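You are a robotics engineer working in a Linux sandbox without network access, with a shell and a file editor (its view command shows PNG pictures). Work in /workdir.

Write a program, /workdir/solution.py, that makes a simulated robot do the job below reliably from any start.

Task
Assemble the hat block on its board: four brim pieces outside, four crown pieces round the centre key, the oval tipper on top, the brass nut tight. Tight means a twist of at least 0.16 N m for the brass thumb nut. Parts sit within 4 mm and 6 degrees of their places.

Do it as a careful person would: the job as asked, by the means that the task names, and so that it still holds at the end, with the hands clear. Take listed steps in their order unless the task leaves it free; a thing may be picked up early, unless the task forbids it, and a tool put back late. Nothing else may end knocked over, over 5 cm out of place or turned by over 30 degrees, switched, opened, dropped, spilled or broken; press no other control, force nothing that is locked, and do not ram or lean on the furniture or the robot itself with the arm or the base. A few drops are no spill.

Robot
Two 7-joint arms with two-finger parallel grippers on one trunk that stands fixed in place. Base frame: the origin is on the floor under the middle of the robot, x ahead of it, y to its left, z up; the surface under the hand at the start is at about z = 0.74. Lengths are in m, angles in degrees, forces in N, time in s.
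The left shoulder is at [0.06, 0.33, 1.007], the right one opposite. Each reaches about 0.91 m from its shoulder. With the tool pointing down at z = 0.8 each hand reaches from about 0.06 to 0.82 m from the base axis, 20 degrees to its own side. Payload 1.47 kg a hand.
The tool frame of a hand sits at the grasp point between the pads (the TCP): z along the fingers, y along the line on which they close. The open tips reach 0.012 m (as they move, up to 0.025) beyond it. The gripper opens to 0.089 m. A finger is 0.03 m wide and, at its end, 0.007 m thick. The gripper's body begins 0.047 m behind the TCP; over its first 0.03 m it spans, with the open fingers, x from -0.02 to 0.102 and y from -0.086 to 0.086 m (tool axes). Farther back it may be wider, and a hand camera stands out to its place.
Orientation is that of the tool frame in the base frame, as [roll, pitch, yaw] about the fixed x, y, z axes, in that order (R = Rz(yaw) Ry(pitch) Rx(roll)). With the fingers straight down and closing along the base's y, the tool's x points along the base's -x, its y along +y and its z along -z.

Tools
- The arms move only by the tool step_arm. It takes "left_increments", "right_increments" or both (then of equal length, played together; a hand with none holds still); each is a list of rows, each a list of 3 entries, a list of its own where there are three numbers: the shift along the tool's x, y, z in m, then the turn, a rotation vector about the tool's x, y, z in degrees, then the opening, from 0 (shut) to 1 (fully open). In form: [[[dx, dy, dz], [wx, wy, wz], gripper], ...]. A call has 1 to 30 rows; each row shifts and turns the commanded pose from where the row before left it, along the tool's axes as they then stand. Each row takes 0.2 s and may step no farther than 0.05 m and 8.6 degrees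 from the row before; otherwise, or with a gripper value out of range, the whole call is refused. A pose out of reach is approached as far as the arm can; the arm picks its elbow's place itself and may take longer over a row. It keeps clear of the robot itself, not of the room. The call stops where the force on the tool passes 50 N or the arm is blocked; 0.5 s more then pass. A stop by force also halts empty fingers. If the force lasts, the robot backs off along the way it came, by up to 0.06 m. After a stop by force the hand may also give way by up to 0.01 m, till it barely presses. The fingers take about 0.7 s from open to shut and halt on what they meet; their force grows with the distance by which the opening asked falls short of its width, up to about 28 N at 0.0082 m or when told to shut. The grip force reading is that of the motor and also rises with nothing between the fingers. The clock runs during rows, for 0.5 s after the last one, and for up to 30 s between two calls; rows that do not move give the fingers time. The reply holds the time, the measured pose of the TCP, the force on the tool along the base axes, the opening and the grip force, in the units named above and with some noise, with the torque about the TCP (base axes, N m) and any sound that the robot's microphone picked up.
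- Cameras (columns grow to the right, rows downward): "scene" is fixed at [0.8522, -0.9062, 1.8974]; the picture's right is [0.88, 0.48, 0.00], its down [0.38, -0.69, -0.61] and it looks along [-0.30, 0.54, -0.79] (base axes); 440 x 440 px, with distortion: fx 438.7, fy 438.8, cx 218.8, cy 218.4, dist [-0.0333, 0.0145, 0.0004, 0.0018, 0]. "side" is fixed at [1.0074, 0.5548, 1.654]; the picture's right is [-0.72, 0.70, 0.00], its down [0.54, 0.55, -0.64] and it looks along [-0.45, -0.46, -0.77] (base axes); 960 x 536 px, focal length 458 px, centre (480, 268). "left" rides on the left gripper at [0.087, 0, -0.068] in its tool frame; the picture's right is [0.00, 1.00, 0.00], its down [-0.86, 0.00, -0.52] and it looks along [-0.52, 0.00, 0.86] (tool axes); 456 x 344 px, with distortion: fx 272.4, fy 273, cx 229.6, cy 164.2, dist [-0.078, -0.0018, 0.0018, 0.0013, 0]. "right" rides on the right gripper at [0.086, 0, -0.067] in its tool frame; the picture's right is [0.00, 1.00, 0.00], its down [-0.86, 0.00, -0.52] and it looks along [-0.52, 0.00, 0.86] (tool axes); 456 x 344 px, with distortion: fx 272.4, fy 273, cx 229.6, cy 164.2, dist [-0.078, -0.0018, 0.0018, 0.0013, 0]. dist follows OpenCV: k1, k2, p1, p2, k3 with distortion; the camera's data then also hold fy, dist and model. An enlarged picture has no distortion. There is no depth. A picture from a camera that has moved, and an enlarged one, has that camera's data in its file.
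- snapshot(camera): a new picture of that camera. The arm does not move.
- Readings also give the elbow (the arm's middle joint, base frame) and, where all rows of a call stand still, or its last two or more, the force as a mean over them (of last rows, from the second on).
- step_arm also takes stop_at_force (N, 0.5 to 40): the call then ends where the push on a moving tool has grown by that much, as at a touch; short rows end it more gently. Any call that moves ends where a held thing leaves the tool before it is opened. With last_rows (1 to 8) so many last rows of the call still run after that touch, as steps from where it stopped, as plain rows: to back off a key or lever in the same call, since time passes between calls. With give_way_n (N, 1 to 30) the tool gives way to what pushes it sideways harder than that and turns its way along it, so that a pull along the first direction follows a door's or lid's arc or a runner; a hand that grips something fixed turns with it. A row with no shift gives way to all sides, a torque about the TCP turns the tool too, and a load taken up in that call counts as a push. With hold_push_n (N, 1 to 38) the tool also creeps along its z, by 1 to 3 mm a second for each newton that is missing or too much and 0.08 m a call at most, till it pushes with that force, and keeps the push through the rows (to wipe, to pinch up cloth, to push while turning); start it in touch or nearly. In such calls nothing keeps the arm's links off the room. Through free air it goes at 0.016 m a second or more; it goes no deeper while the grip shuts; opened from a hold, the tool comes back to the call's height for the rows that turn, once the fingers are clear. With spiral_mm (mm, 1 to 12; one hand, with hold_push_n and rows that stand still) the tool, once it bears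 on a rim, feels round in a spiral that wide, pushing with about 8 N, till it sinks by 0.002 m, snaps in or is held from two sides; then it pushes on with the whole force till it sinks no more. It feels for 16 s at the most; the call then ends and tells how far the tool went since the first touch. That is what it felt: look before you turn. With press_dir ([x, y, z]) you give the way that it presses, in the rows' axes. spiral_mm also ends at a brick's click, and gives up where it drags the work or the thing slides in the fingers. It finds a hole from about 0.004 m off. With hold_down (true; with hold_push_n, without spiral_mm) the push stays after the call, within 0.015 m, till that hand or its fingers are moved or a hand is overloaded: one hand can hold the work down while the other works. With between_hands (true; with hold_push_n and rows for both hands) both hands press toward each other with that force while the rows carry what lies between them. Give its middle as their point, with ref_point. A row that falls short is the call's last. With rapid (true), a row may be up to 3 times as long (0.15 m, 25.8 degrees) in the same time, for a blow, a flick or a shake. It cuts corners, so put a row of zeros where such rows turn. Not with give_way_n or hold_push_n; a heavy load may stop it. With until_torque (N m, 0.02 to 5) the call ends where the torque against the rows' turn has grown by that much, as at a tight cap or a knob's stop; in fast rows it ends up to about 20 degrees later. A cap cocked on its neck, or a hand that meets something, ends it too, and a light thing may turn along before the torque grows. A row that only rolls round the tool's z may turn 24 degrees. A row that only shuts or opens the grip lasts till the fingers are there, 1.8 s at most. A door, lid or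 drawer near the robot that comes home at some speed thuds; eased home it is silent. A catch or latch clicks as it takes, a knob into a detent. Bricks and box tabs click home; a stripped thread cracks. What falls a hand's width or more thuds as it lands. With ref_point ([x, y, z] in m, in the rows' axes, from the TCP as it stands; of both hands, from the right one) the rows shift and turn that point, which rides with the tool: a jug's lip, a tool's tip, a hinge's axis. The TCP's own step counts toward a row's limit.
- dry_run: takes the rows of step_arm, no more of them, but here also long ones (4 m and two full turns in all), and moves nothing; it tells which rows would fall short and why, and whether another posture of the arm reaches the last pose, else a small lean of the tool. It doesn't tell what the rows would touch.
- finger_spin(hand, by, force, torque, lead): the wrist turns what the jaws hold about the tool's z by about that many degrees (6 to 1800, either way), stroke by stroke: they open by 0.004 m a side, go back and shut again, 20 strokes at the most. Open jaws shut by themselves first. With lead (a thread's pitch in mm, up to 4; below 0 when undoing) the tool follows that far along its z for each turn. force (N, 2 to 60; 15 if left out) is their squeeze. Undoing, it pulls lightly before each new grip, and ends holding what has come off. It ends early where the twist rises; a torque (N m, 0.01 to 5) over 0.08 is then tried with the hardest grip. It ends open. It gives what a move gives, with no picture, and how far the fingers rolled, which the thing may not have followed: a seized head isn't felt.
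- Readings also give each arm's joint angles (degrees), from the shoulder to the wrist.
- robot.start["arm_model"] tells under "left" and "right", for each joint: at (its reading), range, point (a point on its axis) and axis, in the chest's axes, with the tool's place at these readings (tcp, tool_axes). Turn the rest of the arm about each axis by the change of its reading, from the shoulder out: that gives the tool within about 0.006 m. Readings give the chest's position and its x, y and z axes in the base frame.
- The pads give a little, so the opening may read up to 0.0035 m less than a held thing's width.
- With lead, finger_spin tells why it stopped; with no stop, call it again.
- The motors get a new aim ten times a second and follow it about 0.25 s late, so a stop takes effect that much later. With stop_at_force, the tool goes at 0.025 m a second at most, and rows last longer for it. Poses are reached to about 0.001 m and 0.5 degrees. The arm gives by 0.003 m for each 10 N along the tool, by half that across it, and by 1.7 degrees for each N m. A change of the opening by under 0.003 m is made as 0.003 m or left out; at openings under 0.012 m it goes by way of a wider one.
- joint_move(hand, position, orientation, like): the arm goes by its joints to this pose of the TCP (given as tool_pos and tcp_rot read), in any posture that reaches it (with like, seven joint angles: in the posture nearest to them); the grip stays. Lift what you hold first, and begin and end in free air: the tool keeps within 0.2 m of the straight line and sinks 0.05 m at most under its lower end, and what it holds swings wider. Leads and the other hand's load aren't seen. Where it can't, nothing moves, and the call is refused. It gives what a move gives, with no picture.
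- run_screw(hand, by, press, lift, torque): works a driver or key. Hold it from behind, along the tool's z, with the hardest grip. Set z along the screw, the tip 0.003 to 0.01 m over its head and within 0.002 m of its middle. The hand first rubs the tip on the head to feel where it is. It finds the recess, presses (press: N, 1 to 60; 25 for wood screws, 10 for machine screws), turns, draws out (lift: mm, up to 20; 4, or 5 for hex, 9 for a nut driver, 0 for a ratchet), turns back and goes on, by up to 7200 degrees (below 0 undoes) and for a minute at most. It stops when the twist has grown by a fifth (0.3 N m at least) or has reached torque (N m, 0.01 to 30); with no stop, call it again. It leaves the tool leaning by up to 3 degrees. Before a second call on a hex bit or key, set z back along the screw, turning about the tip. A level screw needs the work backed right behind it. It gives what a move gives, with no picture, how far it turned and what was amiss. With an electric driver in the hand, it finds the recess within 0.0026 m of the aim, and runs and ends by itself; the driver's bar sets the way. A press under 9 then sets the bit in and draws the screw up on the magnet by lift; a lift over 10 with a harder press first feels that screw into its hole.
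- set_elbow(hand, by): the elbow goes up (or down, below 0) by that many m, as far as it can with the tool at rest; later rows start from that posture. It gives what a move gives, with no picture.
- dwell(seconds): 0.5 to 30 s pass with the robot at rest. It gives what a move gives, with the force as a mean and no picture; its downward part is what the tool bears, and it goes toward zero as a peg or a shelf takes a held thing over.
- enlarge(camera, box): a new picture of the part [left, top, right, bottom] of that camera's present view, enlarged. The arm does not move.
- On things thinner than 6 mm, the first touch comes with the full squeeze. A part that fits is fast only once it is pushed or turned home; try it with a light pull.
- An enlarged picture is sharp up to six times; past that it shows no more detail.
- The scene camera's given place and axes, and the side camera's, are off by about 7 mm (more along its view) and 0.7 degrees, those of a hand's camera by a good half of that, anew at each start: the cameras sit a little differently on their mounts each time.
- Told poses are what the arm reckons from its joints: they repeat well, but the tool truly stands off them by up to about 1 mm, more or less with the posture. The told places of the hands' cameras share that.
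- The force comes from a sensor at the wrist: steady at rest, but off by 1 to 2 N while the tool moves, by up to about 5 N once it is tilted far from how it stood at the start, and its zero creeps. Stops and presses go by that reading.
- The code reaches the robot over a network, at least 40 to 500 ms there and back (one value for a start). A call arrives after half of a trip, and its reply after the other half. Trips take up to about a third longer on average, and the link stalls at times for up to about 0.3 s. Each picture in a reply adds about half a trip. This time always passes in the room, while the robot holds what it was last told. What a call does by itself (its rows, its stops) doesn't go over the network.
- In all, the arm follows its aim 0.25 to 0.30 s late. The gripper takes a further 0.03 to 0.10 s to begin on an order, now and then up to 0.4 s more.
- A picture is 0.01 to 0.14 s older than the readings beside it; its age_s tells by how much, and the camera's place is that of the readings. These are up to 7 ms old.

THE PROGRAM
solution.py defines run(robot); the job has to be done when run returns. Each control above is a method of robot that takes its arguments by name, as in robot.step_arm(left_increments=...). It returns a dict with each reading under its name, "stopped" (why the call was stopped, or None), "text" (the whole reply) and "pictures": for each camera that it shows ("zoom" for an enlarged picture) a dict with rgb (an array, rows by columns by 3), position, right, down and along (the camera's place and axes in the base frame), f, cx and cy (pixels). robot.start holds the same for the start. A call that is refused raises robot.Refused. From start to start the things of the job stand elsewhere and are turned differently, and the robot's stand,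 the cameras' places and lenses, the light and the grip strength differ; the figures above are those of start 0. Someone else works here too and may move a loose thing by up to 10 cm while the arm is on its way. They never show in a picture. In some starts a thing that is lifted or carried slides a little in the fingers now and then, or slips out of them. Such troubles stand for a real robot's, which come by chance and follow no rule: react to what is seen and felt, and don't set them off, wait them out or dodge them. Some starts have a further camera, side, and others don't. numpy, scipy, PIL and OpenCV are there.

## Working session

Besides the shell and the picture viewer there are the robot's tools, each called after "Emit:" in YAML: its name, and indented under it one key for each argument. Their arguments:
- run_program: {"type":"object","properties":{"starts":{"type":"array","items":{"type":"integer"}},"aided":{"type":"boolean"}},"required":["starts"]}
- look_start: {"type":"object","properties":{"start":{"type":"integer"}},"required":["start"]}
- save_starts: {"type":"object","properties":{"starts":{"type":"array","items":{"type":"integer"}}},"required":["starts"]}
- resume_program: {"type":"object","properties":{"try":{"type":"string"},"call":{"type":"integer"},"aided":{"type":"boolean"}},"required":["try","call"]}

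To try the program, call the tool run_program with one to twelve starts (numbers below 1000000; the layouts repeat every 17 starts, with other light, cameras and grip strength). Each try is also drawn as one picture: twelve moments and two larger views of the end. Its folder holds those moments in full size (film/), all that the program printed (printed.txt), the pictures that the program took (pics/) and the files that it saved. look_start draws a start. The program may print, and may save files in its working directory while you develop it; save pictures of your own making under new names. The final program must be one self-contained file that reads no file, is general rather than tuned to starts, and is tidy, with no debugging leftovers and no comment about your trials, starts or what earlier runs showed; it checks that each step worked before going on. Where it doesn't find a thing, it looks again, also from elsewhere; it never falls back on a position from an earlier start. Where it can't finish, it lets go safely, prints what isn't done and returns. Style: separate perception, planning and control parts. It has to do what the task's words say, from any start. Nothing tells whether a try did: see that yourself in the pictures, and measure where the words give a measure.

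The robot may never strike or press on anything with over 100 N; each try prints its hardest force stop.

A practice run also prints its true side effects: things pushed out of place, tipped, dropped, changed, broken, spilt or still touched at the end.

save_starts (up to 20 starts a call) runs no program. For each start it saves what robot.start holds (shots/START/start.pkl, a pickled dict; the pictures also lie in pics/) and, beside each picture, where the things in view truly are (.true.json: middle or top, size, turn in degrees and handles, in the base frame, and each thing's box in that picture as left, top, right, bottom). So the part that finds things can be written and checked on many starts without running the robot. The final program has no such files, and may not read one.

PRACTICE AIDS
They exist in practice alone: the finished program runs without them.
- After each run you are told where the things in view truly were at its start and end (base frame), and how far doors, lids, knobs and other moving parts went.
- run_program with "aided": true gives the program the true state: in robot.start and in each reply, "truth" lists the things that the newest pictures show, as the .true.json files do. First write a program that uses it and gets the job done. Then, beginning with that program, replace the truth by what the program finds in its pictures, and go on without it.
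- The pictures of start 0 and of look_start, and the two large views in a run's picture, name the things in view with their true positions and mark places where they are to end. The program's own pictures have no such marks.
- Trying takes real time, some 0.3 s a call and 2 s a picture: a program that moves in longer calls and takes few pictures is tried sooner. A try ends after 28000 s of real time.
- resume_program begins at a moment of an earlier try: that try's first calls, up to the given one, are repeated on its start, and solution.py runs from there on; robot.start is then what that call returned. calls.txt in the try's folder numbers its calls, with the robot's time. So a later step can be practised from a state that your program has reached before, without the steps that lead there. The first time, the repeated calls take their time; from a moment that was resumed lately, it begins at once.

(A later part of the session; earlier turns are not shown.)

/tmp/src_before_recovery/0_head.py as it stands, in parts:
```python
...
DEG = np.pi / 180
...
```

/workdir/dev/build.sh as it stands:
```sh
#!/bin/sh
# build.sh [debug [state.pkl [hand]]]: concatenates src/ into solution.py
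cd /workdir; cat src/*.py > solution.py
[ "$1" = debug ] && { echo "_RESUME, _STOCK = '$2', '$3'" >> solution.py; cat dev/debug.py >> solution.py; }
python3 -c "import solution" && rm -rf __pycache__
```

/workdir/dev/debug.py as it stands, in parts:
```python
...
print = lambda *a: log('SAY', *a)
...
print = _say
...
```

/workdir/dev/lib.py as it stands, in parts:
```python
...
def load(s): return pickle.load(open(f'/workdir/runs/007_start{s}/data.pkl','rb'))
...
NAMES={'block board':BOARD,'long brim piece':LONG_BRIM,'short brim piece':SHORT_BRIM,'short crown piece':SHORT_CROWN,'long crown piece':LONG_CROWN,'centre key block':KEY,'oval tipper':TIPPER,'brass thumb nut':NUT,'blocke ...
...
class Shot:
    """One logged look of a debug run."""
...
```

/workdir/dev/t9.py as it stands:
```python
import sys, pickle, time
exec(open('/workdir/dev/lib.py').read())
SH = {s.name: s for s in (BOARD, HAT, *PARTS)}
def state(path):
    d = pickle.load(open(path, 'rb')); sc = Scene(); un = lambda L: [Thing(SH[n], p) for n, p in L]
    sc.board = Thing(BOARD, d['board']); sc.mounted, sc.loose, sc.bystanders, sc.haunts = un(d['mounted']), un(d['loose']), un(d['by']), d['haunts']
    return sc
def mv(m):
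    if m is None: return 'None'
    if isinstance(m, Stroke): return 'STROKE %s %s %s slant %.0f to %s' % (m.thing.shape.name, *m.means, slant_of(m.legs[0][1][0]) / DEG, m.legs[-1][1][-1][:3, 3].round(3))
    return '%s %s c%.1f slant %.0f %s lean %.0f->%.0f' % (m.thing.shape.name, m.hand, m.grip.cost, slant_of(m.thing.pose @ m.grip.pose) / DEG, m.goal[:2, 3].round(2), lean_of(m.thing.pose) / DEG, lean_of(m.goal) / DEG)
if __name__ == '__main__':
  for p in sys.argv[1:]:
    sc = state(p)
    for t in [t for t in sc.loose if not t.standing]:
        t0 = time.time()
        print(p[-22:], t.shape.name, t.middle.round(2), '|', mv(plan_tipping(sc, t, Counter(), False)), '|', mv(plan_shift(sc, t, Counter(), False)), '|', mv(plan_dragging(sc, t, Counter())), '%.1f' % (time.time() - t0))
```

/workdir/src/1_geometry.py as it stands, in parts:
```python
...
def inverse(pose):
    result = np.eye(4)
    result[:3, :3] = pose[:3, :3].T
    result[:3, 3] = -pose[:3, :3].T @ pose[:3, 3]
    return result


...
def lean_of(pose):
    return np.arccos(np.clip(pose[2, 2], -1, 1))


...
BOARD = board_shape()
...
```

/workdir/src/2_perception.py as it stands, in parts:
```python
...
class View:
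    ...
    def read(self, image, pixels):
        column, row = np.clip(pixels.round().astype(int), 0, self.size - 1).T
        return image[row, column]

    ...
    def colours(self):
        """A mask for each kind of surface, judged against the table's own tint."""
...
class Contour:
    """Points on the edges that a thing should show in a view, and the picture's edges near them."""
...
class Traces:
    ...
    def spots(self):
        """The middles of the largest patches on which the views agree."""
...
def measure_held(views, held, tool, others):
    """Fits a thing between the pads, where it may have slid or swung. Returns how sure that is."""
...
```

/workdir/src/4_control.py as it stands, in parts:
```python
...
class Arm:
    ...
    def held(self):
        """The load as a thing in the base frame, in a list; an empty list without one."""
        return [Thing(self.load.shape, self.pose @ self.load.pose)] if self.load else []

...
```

```bash
cd /workdir; export OMP_NUM_THREADS=1 OPENBLAS_NUM_THREADS=1; python3 dev/t9.py runs/028_start5/state0117.pkl runs/039_start*/state0067.pkl 2>&1 | cut -c1-250; dev/build.sh debug; cat dev/show.sh
```

```text
8_start5/state0117.pkl centre key [ 0.58 -0.06  0.77] | STROKE centre key right tipping slant 5 to [ 0.705 -0.111  0.783] | centre key right c2.5 slant 45 [ 0.49 -0.3 ] lean 90->0 | STROKE centre key right dragging slant 0 to [ 0.623 -0.059  0.819] 1
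_start11/state0067.pkl long crown piece [ 0.62 -0.27  0.77] | STROKE long crown piece right tipping slant 5 to [ 0.499 -0.231  0.783] | None | None 1.6
_start14/state0067.pkl long crown piece [ 0.6  -0.42  0.77] | STROKE long crown piece right tipping slant 5 to [ 0.703 -0.354  0.783] | None | STROKE long crown piece right dragging slant 0 to [ 0.597 -0.379  0.816] 0.1
9_start6/state0067.pkl long crown piece [ 0.7  -0.23  0.77] | STROKE long crown piece right tipping slant 5 to [ 0.635 -0.34   0.783] | None | STROKE long crown piece right dragging slant 0 to [ 0.746 -0.233  0.818] 0.1
#!/bin/sh
# show.sh DIR FROM TO : the log between two calls
awk -F'[[ ]' -v a=${2:-0} -v b=${3:-99999} '($2>=a && $2<=b) || !/^\[/' runs/$1*/printed.txt | grep -v '^ *$' | grep -v 'force on the tool changed' | sed 's/ cpu [0-9.]*$//; s/ e ([^)]*)//; s/-0\.0\b/0/g; s/\b0\.0\b/0/g' | cut -c1-${W:-200}
```

Emit:
run_program:
  starts: [100,101,102,103,104,105,106,107,108,109,110,111]
  aided: true

```text
start 100: the program ran to its end; ended at 1094 s after 510 calls; force stops 0; side effects: none; picture: runs/041_start100/film.png
truly, at the start (base frame, m): block board middle [0.479, 0.132, 0.817], turned 173.0 degrees; long brim piece middle [0.352, 0.47, 0.751], turned -91.0 degrees; long brim piece middle [0.484, 0.494, 0.751], turned -82.0 degrees; short brim piece middle [0.669, 0.433, 0.751], turned 85.0 degrees; short brim piece middle [0.652, 0.607, 0.751], turned 93.0 degrees; short crown piece middle [0.431, -0.174, 0.79], turned 122.0 degrees; short crown piece middle [0.617, -0.332, 0.79], turned -150.0 degrees; long crown piece middle [0.589, -0.093, 0.79], turned 9.0 degrees; long crown piece middle [0.686, -0.239, 0.79], turned -6.0 degrees; centre key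 block middle [0.363, -0.368, 0.798], turned -116.0 degrees; oval tipper middle [0.321, -0.189, 0.75], turned 101.0 degrees; brass thumb nut middle [0.511, -0.194, 0.75], turned -9.0 degrees
truly, at the end (base frame, m): block board middle [0.479, 0.132, 0.817], turned 173.0 degrees; long brim piece middle [0.469, 0.041, 0.771], turned 173.0 degrees; long brim piece middle [0.49, 0.225, 0.771], turned -6.0 degrees; short brim piece middle [0.598, 0.118, 0.771], turned -7.0 degrees; short brim piece middle [0.361, 0.145, 0.771], turned 174.0 degrees; short crown piece middle [0.544, 0.125, 0.81], turned -7.0 degrees; short crown piece middle [0.415, 0.139, 0.81], turned 173.0 degrees; long crown piece middle [0.474, 0.078, 0.81], turned 173.0 degrees; long crown piece middle [0.486, 0.186, 0.81], turned -7.0 degrees; centre key block middle [0.48, 0.131, 0.818], turned 173.0 degrees; oval tipper middle [0.48, 0.131, 0.87], turned -6.0 degrees; brass thumb nut middle [0.479, 0.132, 0.891], turned 2.0 degrees

start 101: the program ran to its end; ended at 1053 s after 537 calls; force stops 0; side effects: none; picture: runs/041_start101/film.png
truly, at the start (base frame, m): block board middle [0.445, 0.088, 0.817], turned -93.0 degrees; long brim piece middle [0.29, 0.403, 0.751], turned -96.0 degrees; long brim piece middle [0.434, 0.399, 0.751], turned -89.0 degrees; short brim piece middle [0.634, 0.364, 0.751], turned 65.0 degrees; short brim piece middle [0.595, 0.576, 0.751], turned 84.0 degrees; short crown piece middle [0.414, -0.137, 0.79], turned -107.0 degrees; short crown piece middle [0.386, -0.24, 0.79], turned 79.0 degrees; long crown piece middle [0.576, -0.129, 0.79], turned -3.0 degrees; long crown piece middle [0.538, -0.301, 0.79], turned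 -1.0 degrees; centre key block middle [0.426, -0.455, 0.798], turned -114.0 degrees; oval tipper middle [0.286, -0.176, 0.75], turned -108.0 degrees; brass thumb nut middle [0.383, -0.355, 0.75], turned 102.0 degrees; blocked hat middle [0.76, 0.1, 0.792], turned -90.0 degrees
truly, at the end (base frame, m): block board middle [0.445, 0.088, 0.817], turned -93.0 degrees; long brim piece middle [0.537, 0.083, 0.771], turned -93.0 degrees; long brim piece middle [0.351, 0.091, 0.771], turned 87.0 degrees; short brim piece middle [0.451, 0.206, 0.771], turned 87.0 degrees; short brim piece middle [0.439, -0.031, 0.771], turned -93.0 degrees; short crown piece middle [0.442, 0.024, 0.81], turned -93.0 degrees; short crown piece middle [0.449, 0.152, 0.81], turned 87.0 degrees; long crown piece middle [0.499, 0.085, 0.81], turned -93.0 degrees; long crown piece middle [0.39, 0.091, 0.81], turned 86.0 degrees; centre key block middle [0.444, 0.088, 0.818], turned -94.0 degrees; oval tipper middle [0.445, 0.089, 0.87], turned -94.0 degrees; brass thumb nut middle [0.445, 0.088, 0.891], turned 97.0 degrees

start 102: the program ran to its end; ended at 1203 s after 538 calls; force stops 0; side effects: none; picture: runs/041_start102/film.png
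truly, at the start (base frame, m): block board middle [0.48, 0.046, 0.817], turned -90.0 degrees; long brim piece middle [0.367, 0.357, 0.751], turned -91.0 degrees; long brim piece middle [0.491, 0.375, 0.751], turned 95.0 degrees; short brim piece middle [0.781, 0.25, 0.751], turned -97.0 degrees; short brim piece middle [0.753, 0.477, 0.751], turned -47.0 degrees; short crown piece middle [0.412, -0.235, 0.79], turned -83.0 degrees; short crown piece middle [0.35, -0.347, 0.79], turned 151.0 degrees; long crown piece middle [0.556, -0.203, 0.79], turned -13.0 degrees; long crown piece middle [0.631, -0.454, 0.79], turned 15.0 degrees; centre key block middle [0.332, -0.469, 0.798], turned -177.0 degrees; oval tipper middle [0.335, -0.199, 0.75], turned 90.0 degrees; brass thumb nut middle [0.43, -0.391, 0.75], turned -8.0 degrees; blocked hat middle [0.81, 0.05, 0.792], turned -90.0 degrees
truly, at the end (base frame, m): block board middle [0.48, 0.046, 0.817], turned -90.0 degrees; long brim piece middle [0.388, 0.046, 0.771], turned 91.0 degrees; long brim piece middle [0.574, 0.045, 0.771], turned -90.0 degrees; short brim piece middle [0.481, -0.073, 0.771], turned -90.0 degrees; short brim piece middle [0.48, 0.166, 0.771], turned 90.0 degrees; short crown piece middle [0.48, 0.111, 0.81], turned 90.0 degrees; short crown piece middle [0.48, -0.018, 0.81], turned -90.0 degrees; long crown piece middle [0.425, 0.046, 0.81], turned 90.0 degrees; long crown piece middle [0.535, 0.046, 0.81], turned -90.0 degrees; centre key block middle [0.48, 0.046, 0.818], turned -90.0 degrees; oval tipper middle [0.48, 0.047, 0.87], turned 90.0 degrees; brass thumb nut middle [0.48, 0.046, 0.891], turned 24.0 degrees

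start 103: the program ran to its end; ended at 1014 s after 530 calls; force stops 0; side effects: none; picture: runs/041_start103/film.png
truly, at the start (base frame, m): block board middle [0.537, 0.072, 0.817], turned -87.0 degrees; long brim piece middle [0.38, 0.411, 0.751], turned -87.0 degrees; long brim piece middle [0.53, 0.398, 0.751], turned -84.0 degrees; short brim piece middle [0.69, 0.338, 0.751], turned -116.0 degrees; short brim piece middle [0.72, 0.555, 0.751], turned 172.0 degrees; short crown piece middle [0.456, -0.488, 0.79], turned 149.0 degrees; short crown piece middle [0.54, -0.208, 0.79], turned -86.0 degrees; long crown piece middle [0.687, -0.191, 0.79], turned 7.0 degrees; long crown piece middle [0.696, -0.292, 0.79], turned -174.0 degrees; centre key block middle [0.62, -0.445, 0.798], turned 161.0 degrees; oval tipper middle [0.399, -0.225, 0.75], turned -91.0 degrees; brass thumb nut middle [0.47, -0.293, 0.75], turned 175.0 degrees; blocked hat middle [0.86, 0.1, 0.792], turned -90.0 degrees
truly, at the end (base frame, m): block board middle [0.537, 0.072, 0.817], turned -87.0 degrees; long brim piece middle [0.445, 0.067, 0.771], turned 93.0 degrees; long brim piece middle [0.63, 0.077, 0.771], turned -87.0 degrees; short brim piece middle [0.544, -0.047, 0.771], turned -87.0 degrees; short brim piece middle [0.531, 0.192, 0.771], turned 93.0 degrees; short crown piece middle [0.54, 0.008, 0.81], turned -87.0 degrees; short crown piece middle [0.533, 0.137, 0.81], turned 93.0 degrees; long crown piece middle [0.483, 0.069, 0.81], turned 93.0 degrees; long crown piece middle [0.592, 0.075, 0.81], turned -87.0 degrees; centre key block middle [0.537, 0.072, 0.818], turned -86.0 degrees; oval tipper middle [0.537, 0.072, 0.87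], turned -86.0 degrees; brass thumb nut middle [0.537, 0.072, 0.891], turned -138.0 degrees

start 104: the program ran to its end; ended at 1226 s after 561 calls; force stops 0; side effects: none; picture: runs/041_start104/film.png
truly, at the start (base frame, m): block board middle [0.43, 0.086, 0.817], turned -91.0 degrees; long brim piece middle [0.31, 0.443, 0.751], turned -92.0 degrees; long brim piece middle [0.459, 0.399, 0.751], turned -96.0 degrees; short brim piece middle [0.667, 0.335, 0.751], turned -97.0 degrees; short brim piece middle [0.634, 0.556, 0.751], turned 147.0 degrees; short crown piece middle [0.466, -0.162, 0.79], turned 121.0 degrees; short crown piece middle [0.55, -0.414, 0.79], turned -130.0 degrees; long crown piece middle [0.713, -0.141, 0.79], turned -119.0 degrees; long crown piece middle [0.501, -0.295, 0.79], turned -166.0 degrees; centre key block middle [0.35, -0.411, 0.798], turned 177.0 degrees; oval tipper middle [0.251, -0.262, 0.75], turned -69.0 degrees; brass thumb nut middle [0.333, -0.204, 0.75], turned 86.0 degrees; blocked hat middle [0.76, 0.1, 0.792], turned -90.0 degrees
truly, at the end (base frame, m): block board middle [0.43, 0.087, 0.817], turned -91.0 degrees; long brim piece middle [0.337, 0.09, 0.771], turned 88.0 degrees; long brim piece middle [0.522, 0.084, 0.771], turned -91.0 degrees; short brim piece middle [0.427, -0.033, 0.771], turned -91.0 degrees; short brim piece middle [0.432, 0.207, 0.771], turned 89.0 degrees; short crown piece middle [0.431, 0.151, 0.81], turned 89.0 degrees; short crown piece middle [0.429, 0.022, 0.81], turned -92.0 degrees; long crown piece middle [0.375, 0.088, 0.81], turned 88.0 degrees; long crown piece middle [0.485, 0.086, 0.81], turned -91.0 degrees; centre key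 block middle [0.43, 0.086, 0.818], turned -92.0 degrees; oval tipper middle [0.431, 0.086, 0.87], turned -92.0 degrees; brass thumb nut middle [0.43, 0.087, 0.891], turned 62.0 degrees

start 105: the program ran to its end; ended at 1118 s after 603 calls; force stops 0; side effects: none; picture: runs/041_start105/film.png
truly, at the start (base frame, m): block board middle [0.37, 0.022, 0.817], turned -92.0 degrees; long brim piece middle [0.276, 0.349, 0.751], turned -87.0 degrees; long brim piece middle [0.424, 0.375, 0.751], turned -96.0 degrees; short brim piece middle [0.543, 0.486, 0.751], turned 7.0 degrees; short brim piece middle [0.759, 0.389, 0.751], turned 172.0 degrees; short crown piece middle [0.395, -0.199, 0.79], turned -84.0 degrees; short crown piece middle [0.51, -0.313, 0.79], turned -49.0 degrees; long crown piece middle [0.545, -0.215, 0.79], turned 179.0 degrees; long crown piece middle [0.525, -0.466, 0.79], turned -85.0 degrees; centre key block middle [0.705, -0.319, 0.798], turned 41.0 degrees; oval tipper middle [0.361, -0.33, 0.75], turned -167.0 degrees; brass thumb nut middle [0.265, -0.441, 0.75], turned 39.0 degrees; blocked hat middle [0.76, 0.05, 0.792], turned -90.0 degrees
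truly, at the end (base frame, m): block board middle [0.37, 0.022, 0.817], turned -92.0 degrees; long brim piece middle [0.463, 0.02, 0.771], turned -91.0 degrees; long brim piece middle [0.278, 0.024, 0.771], turned 89.0 degrees; short brim piece middle [0.368, -0.097, 0.771], turned -92.0 degrees; short brim piece middle [0.374, 0.141, 0.771], turned 89.0 degrees; short crown piece middle [0.368, -0.042, 0.81], turned -91.0 degrees; short crown piece middle [0.372, 0.086, 0.81], turned 88.0 degrees; long crown piece middle [0.425, 0.021, 0.81], turned -92.0 degrees; long crown piece middle [0.316, 0.024, 0.81], turned 88.0 degrees; centre key block middle [0.37, 0.022, 0.818], turned 88.0 degrees; oval tipper middle [0.371, 0.022, 0.87], turned -92.0 degrees; brass thumb nut middle [0.37, 0.022, 0.891], turned 95.0 degrees

start 106: the program ran to its end; ended at 1040 s after 537 calls; force stops 0; side effects: none; picture: runs/041_start106/film.png
truly, at the start (base frame, m): block board middle [0.428, 0.036, 0.817], turned -178.0 degrees; long brim piece middle [0.362, 0.347, 0.751], turned -92.0 degrees; long brim piece middle [0.477, 0.35, 0.751], turned -92.0 degrees; short brim piece middle [0.684, 0.287, 0.751], turned -52.0 degrees; short brim piece middle [0.63, 0.465, 0.751], turned -159.0 degrees; short crown piece middle [0.466, -0.23, 0.79], turned -77.0 degrees; short crown piece middle [0.499, -0.442, 0.79], turned 78.0 degrees; long crown piece middle [0.626, -0.224, 0.79], turned 142.0 degrees; long crown piece middle [0.575, -0.353, 0.79], turned -178.0 degrees; centre key block middle [0.4, -0.42, 0.798], turned 129.0 degrees; oval tipper middle [0.356, -0.194, 0.75], turned -123.0 degrees; brass thumb nut middle [0.311, -0.346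, 0.75], turned 100.0 degrees; blocked hat middle [0.81, 0.05, 0.792], turned -90.0 degrees
truly, at the end (base frame, m): block board middle [0.428, 0.036, 0.817], turned -178.0 degrees; long brim piece middle [0.433, -0.057, 0.771], turned -178.0 degrees; long brim piece middle [0.424, 0.129, 0.771], turned 3.0 degrees; short brim piece middle [0.309, 0.031, 0.771], turned -178.0 degrees; short brim piece middle [0.547, 0.039, 0.771], turned 2.0 degrees; short crown piece middle [0.492, 0.038, 0.81], turned 2.0 degrees; short crown piece middle [0.364, 0.034, 0.81], turned -178.0 degrees; long crown piece middle [0.426, 0.091, 0.81], turned 2.0 degrees; long crown piece middle [0.43, -0.019, 0.81], turned -178.0 degrees; centre key block middle [0.427, 0.036, 0.818], turned -178.0 degrees; oval tipper middle [0.427, 0.036, 0.87], turned -178.0 degrees; brass thumb nut middle [0.428, 0.036, 0.891], turned 152.0 degrees

start 107: the program ran to its end; ended at 996 s after 527 calls; force stops 0; side effects: none; picture: runs/041_start107/film.png
truly, at the start (base frame, m): block board middle [0.476, 0.145, 0.817], turned -3.0 degrees; long brim piece middle [0.358, 0.454, 0.751], turned -88.0 degrees; long brim piece middle [0.492, 0.469, 0.751], turned -102.0 degrees; short brim piece middle [0.695, 0.345, 0.751], turned 90.0 degrees; short brim piece middle [0.804, 0.545, 0.751], turned 5.0 degrees; short crown piece middle [0.44, -0.073, 0.79], turned -109.0 degrees; short crown piece middle [0.466, -0.169, 0.79], turned -29.0 degrees; long crown piece middle [0.619, -0.177, 0.79], turned -28.0 degrees; long crown piece middle [0.614, -0.333, 0.79], turned 151.0 degrees; centre key block middle [0.388, -0.342, 0.798], turned 158.0 degrees;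 oval tipper middle [0.316, -0.101, 0.75], turned -95.0 degrees; brass thumb nut middle [0.403, -0.263, 0.75], turned -170.0 degrees
truly, at the end (base frame, m): block board middle [0.476, 0.145, 0.817], turned -3.0 degrees; long brim piece middle [0.481, 0.238, 0.771], turned -3.0 degrees; long brim piece middle [0.472, 0.052, 0.771], turned 178.0 degrees; short brim piece middle [0.595, 0.14, 0.771], turned -2.0 degrees; short brim piece middle [0.357, 0.151, 0.771], turned 177.0 degrees; short crown piece middle [0.412, 0.148, 0.81], turned 177.0 degrees; short crown piece middle [0.54, 0.142, 0.81], turned -3.0 degrees; long crown piece middle [0.479, 0.2, 0.81], turned -3.0 degrees; long crown piece middle [0.473, 0.091, 0.81], turned 177.0 degrees; centre key block middle [0.476, 0.145, 0.818], turned 177.0 degrees; oval tipper middle [0.477, 0.146, 0.87], turned 177.0 degrees; brass thumb nut middle [0.476, 0.145, 0.891], turned -172.0 degrees

start 108: the program ran to its end; ended at 1031 s after 562 calls; force stops 0; side effects: none; picture: runs/041_start108/film.png
truly, at the start (base frame, m): block board middle [0.5, -0.02, 0.817], turned -90.0 degrees; long brim piece middle [0.372, 0.318, 0.751], turned 94.0 degrees; long brim piece middle [0.527, 0.302, 0.751], turned -94.0 degrees; short brim piece middle [0.684, 0.236, 0.751], turned 33.0 degrees; short brim piece middle [0.869, 0.302, 0.751], turned 143.0 degrees; short crown piece middle [0.39, -0.553, 0.79], turned -137.0 degrees; short crown piece middle [0.474, -0.26, 0.79], turned -47.0 degrees; long crown piece middle [0.666, -0.293, 0.79], turned 147.0 degrees; long crown piece middle [0.665, -0.501, 0.79], turned 27.0 degrees; centre key block middle [0.515, -0.479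, 0.798], turned -97.0 degrees; oval tipper middle [0.355, -0.287, 0.75], turned -100.0 degrees; brass thumb nut middle [0.386, -0.43, 0.75], turned 27.0 degrees
truly, at the end (base frame, m): block board middle [0.5, -0.02, 0.817], turned -90.0 degrees; long brim piece middle [0.407, -0.02, 0.771], turned 90.0 degrees; long brim piece middle [0.593, -0.02, 0.771], turned -90.0 degrees; short brim piece middle [0.5, 0.099, 0.771], turned 90.0 degrees; short brim piece middle [0.5, -0.139, 0.771], turned -90.0 degrees; short crown piece middle [0.5, -0.085, 0.81], turned -90.0 degrees; short crown piece middle [0.5, 0.044, 0.81], turned 90.0 degrees; long crown piece middle [0.555, -0.02, 0.81], turned -90.0 degrees; long crown piece middle [0.446, -0.019, 0.81], turned 90.0 degrees; centre key block middle [0.5, -0.02, 0.818], turned 90.0 degrees; oval tipper middle [0.5, -0.02, 0.87], turned -90.0 degrees; brass thumb nut middle [0.5, -0.02, 0.891], turned 85.0 degrees

start 109: the program ran to its end; ended at 1168 s after 624 calls; force stops 0; side effects: none; picture: runs/041_start109/film.png
truly, at the start (base frame, m): block board middle [0.436, 0.053, 0.817], turned -93.0 degrees; long brim piece middle [0.347, 0.428, 0.751], turned -93.0 degrees; long brim piece middle [0.494, 0.446, 0.751], turned -97.0 degrees; short brim piece middle [0.701, 0.269, 0.751], turned -100.0 degrees; short brim piece middle [0.674, 0.504, 0.751], turned 31.0 degrees; short crown piece middle [0.448, -0.194, 0.79], turned -67.0 degrees; short crown piece middle [0.425, -0.299, 0.79], turned 105.0 degrees; long crown piece middle [0.617, -0.185, 0.79], turned -15.0 degrees; long crown piece middle [0.687, -0.368, 0.79], turned 49.0 degrees; centre key block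 middle [0.484, -0.429, 0.798], turned -7.0 degrees; oval tipper middle [0.345, -0.262, 0.75], turned -92.0 degrees; brass thumb nut middle [0.386, -0.391, 0.75], turned 81.0 degrees; blocked hat middle [0.81, 0.05, 0.792], turned -90.0 degrees
truly, at the end (base frame, m): block board middle [0.436, 0.053, 0.817], turned -93.0 degrees; long brim piece middle [0.344, 0.058, 0.771], turned 87.0 degrees; long brim piece middle [0.528, 0.048, 0.771], turned -93.0 degrees; short brim piece middle [0.429, -0.066, 0.771], turned -93.0 degrees; short brim piece middle [0.443, 0.173, 0.771], turned 87.0 degrees; short crown piece middle [0.44, 0.117, 0.81], turned 87.0 degrees; short crown piece middle [0.432, -0.011, 0.81], turned -93.0 degrees; long crown piece middle [0.381, 0.057, 0.81], turned 86.0 degrees; long crown piece middle [0.49, 0.051, 0.81], turned -93.0 degrees; centre key block middle [0.436, 0.053, 0.818], turned 87.0 degrees; oval tipper middle [0.436, 0.053, 0.87], turned -93.0 degrees; brass thumb nut middle [0.436, 0.053, 0.891], turned 94.0 degrees

start 110: the program ran to its end; ended at 1139 s after 529 calls; force stops 0; side effects: none; picture: runs/041_start110/film.png
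truly, at the start (base frame, m): block board middle [0.596, 0.098, 0.817], turned -99.0 degrees; long brim piece middle [0.413, 0.444, 0.751], turned 91.0 degrees; long brim piece middle [0.558, 0.457, 0.751], turned -72.0 degrees; short brim piece middle [0.822, 0.369, 0.751], turned 67.0 degrees; short brim piece middle [0.742, 0.55, 0.751], turned -138.0 degrees; short crown piece middle [0.519, -0.149, 0.79], turned -86.0 degrees; short crown piece middle [0.518, -0.291, 0.79], turned 54.0 degrees; long crown piece middle [0.774, -0.133, 0.79], turned 175.0 degrees; long crown piece middle [0.702, -0.272, 0.79], turned -161.0 degrees; centre key block middle [0.704, -0.408, 0.798], turned 123.0 degrees; oval tipper middle [0.378, -0.202, 0.75], turned 113.0 degrees; brass thumb nut middle [0.521, -0.39, 0.75], turned -144.0 degrees
truly, at the end (base frame, m): block board middle [0.596, 0.098, 0.817], turned -99.0 degrees; long brim piece middle [0.688, 0.083, 0.771], turned -99.0 degrees; long brim piece middle [0.505, 0.112, 0.771], turned 81.0 degrees; short brim piece middle [0.615, 0.215, 0.771], turned 81.0 degrees; short brim piece middle [0.578, -0.02, 0.771], turned -99.0 degrees; short crown piece middle [0.587, 0.034, 0.81], turned -99.0 degrees; short crown piece middle [0.607, 0.161, 0.81], turned 81.0 degrees; long crown piece middle [0.651, 0.089, 0.81], turned -99.0 degrees; long crown piece middle [0.543, 0.106, 0.81], turned 81.0 degrees; centre key block middle [0.597, 0.098, 0.818], turned -99.0 degrees; oval tipper middle [0.597, 0.098, 0.87], turned -99.0 degrees; brass thumb nut middle [0.596, 0.098, 0.891], turned -102.0 degrees

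start 111: the program ran to its end; ended at 1012 s after 495 calls; force stops 0; side effects: none; picture: runs/041_start111/film.png
truly, at the start (base frame, m): block board middle [0.442, 0.112, 0.817], turned -94.0 degrees; long brim piece middle [0.349, 0.51, 0.751], turned -100.0 degrees; long brim piece middle [0.477, 0.45, 0.751], turned -92.0 degrees; short brim piece middle [0.682, 0.335, 0.751], turned -86.0 degrees; short brim piece middle [0.65, 0.499, 0.751], turned 75.0 degrees; short crown piece middle [0.655, -0.112, 0.79], turned -136.0 degrees; short crown piece middle [0.521, -0.131, 0.79], turned -110.0 degrees; long crown piece middle [0.546, -0.411, 0.79], turned 169.0 degrees; long crown piece middle [0.645, -0.244, 0.79], turned 178.0 degrees; centre key block middle [0.5, -0.233, 0.798], turned -67.0 degrees; oval tipper middle [0.355, -0.174, 0.75], turned -122.0 degrees; brass thumb nut middle [0.393, -0.352, 0.75], turned 50.0 degrees
truly, at the end (base frame, m): block board middle [0.442, 0.112, 0.817], turned -94.0 degrees; long brim piece middle [0.35, 0.119, 0.771], turned 86.0 degrees; long brim piece middle [0.535, 0.107, 0.771], turned -94.0 degrees; short brim piece middle [0.434, -0.007, 0.771], turned -94.0 degrees; short brim piece middle [0.451, 0.231, 0.771], turned 86.0 degrees; short crown piece middle [0.438, 0.049, 0.81], turned -94.0 degrees; short crown piece middle [0.447, 0.176, 0.81], turned 86.0 degrees; long crown piece middle [0.497, 0.108, 0.81], turned -94.0 degrees; long crown piece middle [0.388, 0.116, 0.81], turned 86.0 degrees; centre key block middle [0.442, 0.113, 0.818], turned 86.0 degrees; oval tipper middle [0.443, 0.113, 0.87], turned -94.0 degrees; brass thumb nut middle [0.442, 0.112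, 0.891], turned 92.0 degrees
```

```bash
cd /workdir; cat > dev/sum.sh <<'EOF'
#!/bin/sh
for r in /workdir/runs/$1*; do echo "== $(basename $r)"; grep -E "SAY|Traceback|Error|FETCH|STROKE|FALLEN|WIGGLE|sound|END" $r/printed.txt | sed 's/ cpu [0-9.]*$//; s/spots.*TRUTH/TRUTH/; s/array//g; s/SAY //' | grep -v "assembled and" | cut -c1-${W:-170}; done
EOF
chmod +x dev/sum.sh; dev/sum.sh 041 | grep -v END
```

```text
== 041_start100
[441 832]   WIGGLE True [-1.1 -0.5  1.5]
== 041_start101
[61 115] Looking again, because the long brim piece is not where it was.
[465 796]   WIGGLE False [0.5 0.4 7.7]
[466 796] The tipper did not go in; trying again.
[473 816]   WIGGLE True [-0.6  0.   0.6]
== 041_start102
[436 878]   WIGGLE True [-0.4  1.2  2.3]
[463 926]   sound ['heard: thud']
[463 926] Looking again, because the part left the fingers.
== 041_start103
[44 69] FALLEN centre key 0.76 (([ 0.62 , -0.446,  0.797]), ([0., 0., 1.]), '-1') TRUTH [([0.62, -0.445, 0.798], 0)]
[100 188] Looking again, because the long brim piece is not where it was.
[467 785]   WIGGLE True [-0.1 -1.3  2. ]
== 041_start104
[268 536]   WIGGLE True [-0.2 -1.1  2. ]
[271 556]   WIGGLE False [-2.3 -3.6  6.5]
[282 567] The short crown piece does not sit well.
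[431 857]   WIGGLE True [ 1.3 -1.2 -1. ]
[486 957] Looking again, because the thumb nut is not where it was.
== 041_start105
[61 111] Looking again, because the long brim piece is not where it was.
[167 280] Looking again, because the part left the fingers.
[184 301] FALLEN short brim piece 0.72 (([0.76 , 0.389, 0.751]), ([-0.01, -0.  ,  1.  ]), '-1') TRUTH [([0.543, 0.486, 0.751], 0), ([0.759, 0.39, 0.751], 0)]
[364 592] Looking again, because the long crown piece has to be gripped anew.
== 041_start106
[293 501] Looking again, because the long crown piece has to be gripped anew.
[434 742]   WIGGLE True [-0.1  0.3 -2. ]
== 041_start107
[44 66] FALLEN long brim piece 0.72 (([0.359, 0.454, 0.752]), ([-0.  , -0.03,  1.  ]), '-1') TRUTH [([0.358, 0.454, 0.751], 0), ([0.492, 0.469, 0.751], 0)]
[44 66] FALLEN long brim piece 0.69 (([0.493, 0.469, 0.751]), ([-0.,  0.,  1.]), '-0') TRUTH [([0.358, 0.454, 0.751], 0), ([0.492, 0.469, 0.751], 0)]
[44 66] FALLEN short brim piece 0.70 (([0.696, 0.345, 0.751]), ([ 0.01, -0.  ,  1.  ]), '-1') TRUTH [([0.695, 0.345, 0.751], 0), ([0.804, 0.545, 0.751], 0)]
[81 160]   WIGGLE True [0.6 0.  0.4]
[101 186] Looking again, because the long brim piece is not where it was.
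[420 681]   WIGGLE True [ 0.7 -0.5 -1.8]
[424 698]   WIGGLE True [ 0.9  0.1 -1.7]
== 041_start108
[165 265] PLAN short brim piece left at [0.871 0.302] c4.5 p38 r-0 g(3,-27) o73 FETCH[0.4  0.21] lean 0->0
[329 548] The long crown piece touched something on its way down; lifting it again.
[366 598] Looking again, because the long crown piece is not where it was.
== 041_start109
[100 182] Looking again, because the long brim piece is not where it was.
[148 260] The long brim piece did not go in; trying again.
[150 262] Looking again, because the long brim piece has to be gripped anew.
[487 817]   WIGGLE True [ 0.2 -3.  -0.3]
[550 916] Looking again, because the part left the fingers.
== 041_start110
[61 128] Looking again, because the long brim piece is not where it was.
[429 813]   WIGGLE True [-0.8  0.  -1.7]
== 041_start111
```

```bash
cd /workdir; W=190 dev/show.sh 041_start104 250 312 | grep -v "gap\|square"; echo; W=190 dev/show.sh 041_start109 128 160 | grep -v "gap\|square"
```

```text
[251 484]   feel  (0.5 -0.2 0.2|0 0.1 -0.1) [ 0.9 -0.5  1. ] 
[252 484]   loose 0.90 [ 466.6 -161.9  790. ] 120.9
[253 486]   feel  (-0.6 -0.3 -0.1|0 0.1 -0.2) [ 1.1 -0.6  0.7] 
[254 489]   feel  (-0.8 -0.3 -0.4|0 0.1 -0.2) [ 0.5 -0.9  0.9] 
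[259 499]   held 0.99 (-0.1 0.5 0.4|0 0.5 0)
[259 499]   asm True 0.72 [429.8  87.7 740.7] 88.58 (0.7 0.6 0|0 0 0.1) (0.6 -0.3 0|0 0 0) (0.1 0.6 0|0 0 -0.1)
[262 510]   feel  (0.3 -0.2 0.3|-0.2 0 0) [ 0.6 -0.5 -0.4] 
[263 510]   held 0.91 (-0.4 0.4 3.4|0 0.6 0)
[263 510]   asm True 0.79 [430.2  87.6 740.3] 88.55 (0.7 0.5 0|0 0 0) (0.6 -0.3 0|0 0 0) (0.1 0.6 0|0 0 -0.1)
[264 512]   feel  (-0.3 -0.7 -0.3|-0.1 0 0.1) [ 0.5 -0.5 -0.5] 
[265 515]   feel  (-0.7 0.4 0|-0.1 0 0.1) [ 0.9 -0.7 -0.7] 
[266 517]   feel TOUCH (-0.2 0.7 4.1|0 0 0.1) [ 0.2 -0.7  1.2] [43.5, 33.1, 10.8, 90.9, -7.4, 57.2, -31.9]
[267 534]   spin ['right_tool_pos: [0.4269, 0.1433, 0.8503]', 'right_tcp_rot: [180.0, 0.2, 93.0]', 'right_wrist_force: [2.4, 2.1, 4.3]', 'right_ft_torque: [0.15, 0.08, -0.02]', 'right_finger
[268 536]   feel TOUCH (-1.5 -1.6 0|0.2 0.1 0.3) [-0.2 -1.1  2. ] [42.7, 31.9, 11.8, 93.5, -7.7, 55.8, -31.8]
[268 536]   WIGGLE True [-0.2 -1.1  2. ]
[269 538]   feel TOUCH (0.1 -1.2 2.6|-0.1 0 0) [ 0.1 -0.7  1. ] [42.7, 32.0, 11.8, 93.4, -7.8, 55.9, -31.7]
[270 555]   spin ['right_tool_pos: [0.4223, 0.1417, 0.8499]', 'right_tcp_rot: [-179.7, 0.4, 91.4]', 'right_wrist_force: [-2.7, -2.8, 5.4]', 'right_ft_torque: [0.16, 0.22, 0.06]', 'right_fing
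[271 556]   feel  (0.1 -0.2 0|0 0 0.8) [-2.3 -3.6  6.5] 
[271 556]   WIGGLE False [-2.3 -3.6  6.5]
[272 556]   held 0.99 (-0.1 1.2 7.5|0 0.8 0)
[274 562]   feel  (0.8 0.3 -2.6|0.1 0 -0.5) [ 0.6 -0.8  0.7] 
[282 567]   asm True 0.84 [429.9  86.2 741. ] 88.59 (0.5 -0.3 0|0 0 0) (0.1 0.6 0|0 0 -0.1) (-3.5 9.3 0|0 0 1.1)
[282 567] SAY The short crown piece does not sit well.
[282 567]   TRUTH 
[282 567] INSP 0.92 0.92 0.90 0.88 0.88 TRUE board [0.43, 0.087] -91.0 lbp(1.4 0.6 -0.8|-1 t0) lbp(1.4 -0.4 -0.8|0 t0) sbp(1.5 -0.9 -0.8|0 t0) sbp(1.5 0.1 -0.8|0 t0) scp(-3.9 9.0 -0.3|1 t0) 
[282 567] PLAN short crown piece left at [0.422 0.147] c0.0 p0 r0 g(-4,-0) o77 seat[0.43 0.15]
[287 579]   loose 0.78 [422.1 147.  811.3] 89.9
[290 586]   feel  (0.7 -0.3 -0.5|-0.1 0.1 -0.1) [0.9 0.9 0.8] 
[291 586]   loose 0.75 [422.  147.  811.3] 89.8
[292 588]   feel  (-0.8 0 -0.6|-0.1 0.1 0) [0.8 0.8 0.7] 
[293 591]   feel  (-0.2 -0.3 -0.5|-0.1 0.2 0) [0.7 0.7 0.8] 
[298 598]   held 0.89 (-1.1 -1.0 0.8|0 0.1 0)
[298 598]   asm True 0.82 [430.1  86.5 740.4] 88.59 (0.6 0.5 0|0 0 0) (0.5 -0.3 0|0 0 0) (0.1 0.6 0|0 0 -0.1)
[301 608]   feel  (0.1 0.5 0.6|-0.2 0.2 0.3) [ 0.8  1.2 -1.2] 
[302 608]   held 0.96 (-1.5 -0.6 0.7|0 0.1 0)
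[302 608]   asm True 0.84 [429.8  86.9 740.6] 88.59 (0.6 0.5 0|0 0 0) (0.5 -0.3 0|0 0 0) (0.1 0.6 0|0 0 -0.1)
[303 610]   feel  (-0.4 -0.5 0.2|-0.1 0.2 0.3) [ 0.9  1.  -1.2] 
[308 619]   feel  (0.4 0.2 0.1|-0.1 0.2 0.3) [ 1.   0.8 -1.1] 
[309 622]   feel  (0.5 -0.1 -0.3|-0.1 0.2 0.3) [ 1.   0.6 -1. ] 
[310 623]   feel  (0 0.1 -0.4|-0.1 0.2 0.3) [ 0.8  0.6 -1. ] 
[311 625]   feel TOUCH (0 0.1 2.8|-0.1 0.1 0.3) [0.9 0.5 0.1] [24.9, 0.8, 1.6, 138.5, 0.2, 40.7, -64.7]
[312 625]   held 0.81 (-1.6 -0.8 1.2|0 -0.1 0)

[131 227]   feel  (-0.1 0.3 1.6|-0.1 0.1 -0.1) [ 0.  -0.2  0.2] 
[132 227]   loose 0.95 [453.4 513.6 751.5] -97.3
[133 228]   feel  (-0.4 0.2 -0.3|-0.1 0 0) [-0.2 -0.1  0.1] 
[134 230]   feel  (-0.3 -0.4 -1.0|-0.1 0.1 0) [-0.2 -0.3  0.1] 
[139 242]   held 0.88 (0.6 0.5 -0.7|0 0.2 -0.4)
[139 242]   asm True 0.75 [435.8  52.5 740.3] 87.05 (-0.5 -0.5| 0)
[142 252]   feel  (0.4 0.1 0.8|0 -0.2 0.1) [-0.3 -0.3 -1.6] 
[143 252]   held 0.83 (0.6 0.1 -0.3|-0.1 0.4 -0.6)
[143 252]   asm True 0.81 [435.9  52.1 740. ] 87.04 (-0.4 -0.4| -0.1)
[144 253]   feel  (-0.1 0.4 0.3|0.2 -0.3 0.2) [-0.2 -0.2 -1.6] 
[146 257]   feel  (0.1 0 -0.1|0 0.1 0.1) [-0.1 -0.2 -1.5] 
[147 260]   feel TOUCH (0.7 -0.6 2.6|0.2 0 0.1) [-0.2 -0.2  0.3] [14.6, 32.2, 17.4, 105.1, -12.7, 44.7, 125.2]
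[148 260]   held 0.85 (1.9 0.6 -3.7|-2.8 4.8 0.9)
[148 260] SAY The long brim piece did not go in; trying again.
[148 260]   TRUTH 
[150 262]   held 0.82 (1.9 0.9 -3.7|-2.3 4.7 1.0)
[150 262]   asm True 0.83 [435.9  52.1 740.1] 87.03 (-0.3 -0.3| -0.1)
[150 262] SAY Looking again, because the long brim piece has to be gripped anew.
[150 262]   TRUTH 
[152 266]   held 0.89 (-0.4 0.1 -0.6|-0.1 0.3 -0.2)
[154 271]   held 0.93 (1.7 1.4 3.3|0.1 0 -0.7)
[157 281]   feel  (-0.1 -0.3 0|0 -0.1 -0.2) [-0.1 -0.2 -1.5] 
[158 284]   feel  (0.1 -0.7 0.8|0 -0.1 -0.2) [-0.1 -0.3 -1.6] 
[159 286]   feel TOUCH (0.2 -1.0 20.5|0 -0.1 -0.2) [-0.2 -0.4 -1.7] [-5.1, 4.0, 3.2, 149.8, -0.2, 26.1, 2.2]
```

```bash
cd /workdir; ls runs/041_start109/ | head -5; ls runs/041_start109/*148* runs/041_start109/*/*148* 2>/dev/null; cat dev/t7.py
```

```text
calls.txt
film
film.png
o056_loose.jpg
o061_loose.jpg
runs/041_start109/o148_held.jpg
runs/041_start109/pics/148_zoom.json
runs/041_start109/pics/148_zoom.png
# in-hand measurements against the truth: t7.py RUN...
exec(open('/workdir/dev/lib.py').read())
bad=0;N=0;cpu=0
for run in sys.argv[1:]:
  S=shots(run); prev=None
  for n,s in S.items():
    if not s.held: prev=None; continue
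    t=[t for t in s.truth if NAMES.get(t['name']) is s.held.shape]
    if not t: continue
    t=min(t,key=lambda t:np.linalg.norm(np.array(t['centre'])-s.held.middle))
    if np.linalg.norm(np.array(t['centre'])-s.held.middle)>.04: continue
    if prev is not None: s.held.pose=s.tool@prev
    t0=time.process_time(); sure=measure_held(s.views,s.held,s.tool,s.scene.things); cpu+=time.process_time()-t0
    prev=inverse(s.tool)@s.held.pose
    e=s.tool[:3,:3].T@(s.held.middle-t['centre'])*1e3; dt=lean_of(s.held.pose)/DEG-t.get('tilt',0); N+=1
    if np.linalg.norm(e)>2.6 or abs(dt)>1.5 or sure<.75: bad+=1; print(run,n,s.held.shape.name,'%.2f'%sure,e.round(1),'tilt %.1f (%s)'%(dt,t.get('tilt')))
print(bad,'of',N,'cpu %.2f'%(cpu/N))
```

View /workdir/runs/041_start109/o148_held.jpg

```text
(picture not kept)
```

```bash
cd /workdir; export OMP_NUM_THREADS=1 OPENBLAS_NUM_THREADS=1; cat > dev/t7.py <<'EOF'
# in-hand measurements against the truth: t7.py RUN...
exec(open('/workdir/dev/lib.py').read())
if os.environ.get('X'): exec(open(os.environ['X']).read())
bad=0;N=0;cpu=0;E=[];SS=[]
for run in [os.path.basename(r) for a in sys.argv[1:] for r in sorted(glob.glob('/workdir/runs/'+a+'*'))]:
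  S={e[0]:Shot(e) for e in pickle.load(open(f'/workdir/runs/{run}/views.pkl','rb'))}; prev=None
  for n,s in S.items():
    if not s.held: prev=None; continue
    t=[t for t in s.truth if NAMES.get(t['name']) is s.held.shape]
    if not t: continue
    t=min(t,key=lambda t:np.linalg.norm(np.array(t['centre'])-s.held.middle))
    if np.linalg.norm(np.array(t['centre'])-s.held.middle)>.04: continue
    if prev is not None: s.held.pose=s.tool@prev
    t0=time.process_time(); sure=measure_held(s.views,s.held,s.tool,s.scene.things); cpu+=time.process_time()-t0
    prev=inverse(s.tool)@s.held.pose
    e=s.tool[:3,:3].T@(s.held.middle-t['centre'])*1e3; dt=lean_of(s.held.pose)/DEG-t.get('tilt',0); N+=1; E.append(np.linalg.norm(e)); SS.append(sure)
    if np.linalg.norm(e)>3.2 or abs(dt)>1.8 or sure<.6: bad+=1; print(run,n,s.held.shape.name,'%.2f'%sure,e.round(1),'tilt %.1f (%s)'%(dt,t.get('tilt')))
print(bad,'of',N,'cpu %.2f'%(cpu/N),'err',np.percentile(E,[50,90,98]).round(2),'sure',np.percentile(SS,[2,10,50]).round(2))
EOF
cat > /tmp/gate.py <<'EOF'
_p0=Contour._profiles
def _p(self):
    s=_p0(self)
    if self.thing.shape is BOARD: return s
    v=self.view; key='_near'+self.thing.shape.colour
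    if not hasattr(v,key): setattr(v,key,cv2.dilate((v.colours[self.thing.shape.colour]|v.colours['glare']).astype(np.uint8),np.ones((5,5),np.uint8)))
    lines=self.pixels[:,None]+self.offsets[:,None]*self.across[:,None]
    return s*v.read(getattr(v,key),lines.reshape(-1,2)).reshape(s.shape)
Contour._profiles=_p
EOF
(python3 dev/t7.py 041 023 > /tmp/a.txt &  X=/tmp/gate.py python3 dev/t7.py 041 023 > /tmp/b.txt; wait); cat /tmp/a.txt; echo; cat /tmp/b.txt
```

```text
041_start100 403 centre key 0.92 [ 3.4  1.2 -2.1] tilt 1.9 (0)
041_start102 398 centre key 0.89 [ 5.6 -0.2 -2.7] tilt 2.3 (0)
041_start103 430 centre key 0.88 [-3.8  0.8  0.2] tilt 1.1 (1)
041_start104 263 short crown piece 0.91 [ 0.3  0.7 -2.4] tilt -1.9 (2)
041_start105 417 long crown piece 0.82 [ 0.6  0.4 -1.5] tilt -1.9 (4)
041_start106 293 long crown piece 0.73 [ 3.9 -0.7  0.1] tilt 3.5 (3)
041_start106 295 long crown piece 0.71 [ 4.6 -0.3 -0.9] tilt 4.5 (2)
041_start109 148 long brim piece 0.85 [ 2.2  1.6 -2. ] tilt 5.4 (0)
041_start109 150 long brim piece 0.82 [ 2.6  1.5 -2.6] tilt 4.8 (0)
023_start0 69 long brim piece 0.85 [ 3.7  0.4 -0.6] tilt -0.6 (1)
023_start0 73 long brim piece 0.90 [ 3.3  0.8 -0.6] tilt 0.1 (0)
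023_start0 77 long brim piece 0.89 [ 4.1  0.6 -0.5] tilt 0.3 (0)
023_start11 168 short brim piece 0.91 [-0.9  3.1 -0.6] tilt 0.5 (0)
023_start15 372 long crown piece 0.89 [-0.2 -1.5  2. ] tilt -2.2 (7)
023_start5 192 short brim piece 0.92 [-0.6  1.4 -1.7] tilt 1.9 (0)
023_start5 218 short crown piece 0.93 [-3.2 -1.4  0.6] tilt 0.7 (0)
023_start5 257 short crown piece 0.94 [-3.2 -1.3  0.1] tilt 0.8 (0)
023_start5 261 short crown piece 0.97 [-3.  -1.4  0.1] tilt -0.6 (1)
023_start8 109 long brim piece 0.82 [ 1.   1.6 -1. ] tilt 2.0 (0)
19 of 696 cpu 0.14 err [1.37 2.36 3.16] sure [0.79 0.84 0.92]

041_start103 430 centre key 0.88 [-3.8  0.8  0.2] tilt 1.1 (1)
041_start104 263 short crown piece 0.90 [ 0.3  0.7 -2.4] tilt -1.9 (2)
023_start0 69 long brim piece 0.85 [ 3.7  0.4 -0.6] tilt -0.7 (1)
023_start0 73 long brim piece 0.90 [ 3.3  0.8 -0.6] tilt 0.1 (0)
023_start0 77 long brim piece 0.90 [ 4.1  0.6 -0.5] tilt 0.3 (0)
023_start11 168 short brim piece 0.92 [-0.9  3.1 -0.6] tilt 0.5 (0)
023_start15 372 long crown piece 0.89 [-0.2 -1.4  2.1] tilt -2.2 (7)
023_start5 192 short brim piece 0.91 [-0.6  1.4 -1.7] tilt 1.8 (0)
023_start5 218 short crown piece 0.86 [-3.2 -1.4  0.6] tilt 0.7 (0)
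023_start5 257 short crown piece 0.94 [-3.2 -1.3  0. ] tilt 0.8 (0)
023_start5 261 short crown piece 0.97 [-3.  -1.4  0.1] tilt -0.6 (1)
023_start8 109 long brim piece 0.82 [ 1.   1.6 -1. ] tilt 2.0 (0)
12 of 696 cpu 0.18 err [1.36 2.33 2.93] sure [0.77 0.83 0.91]
```

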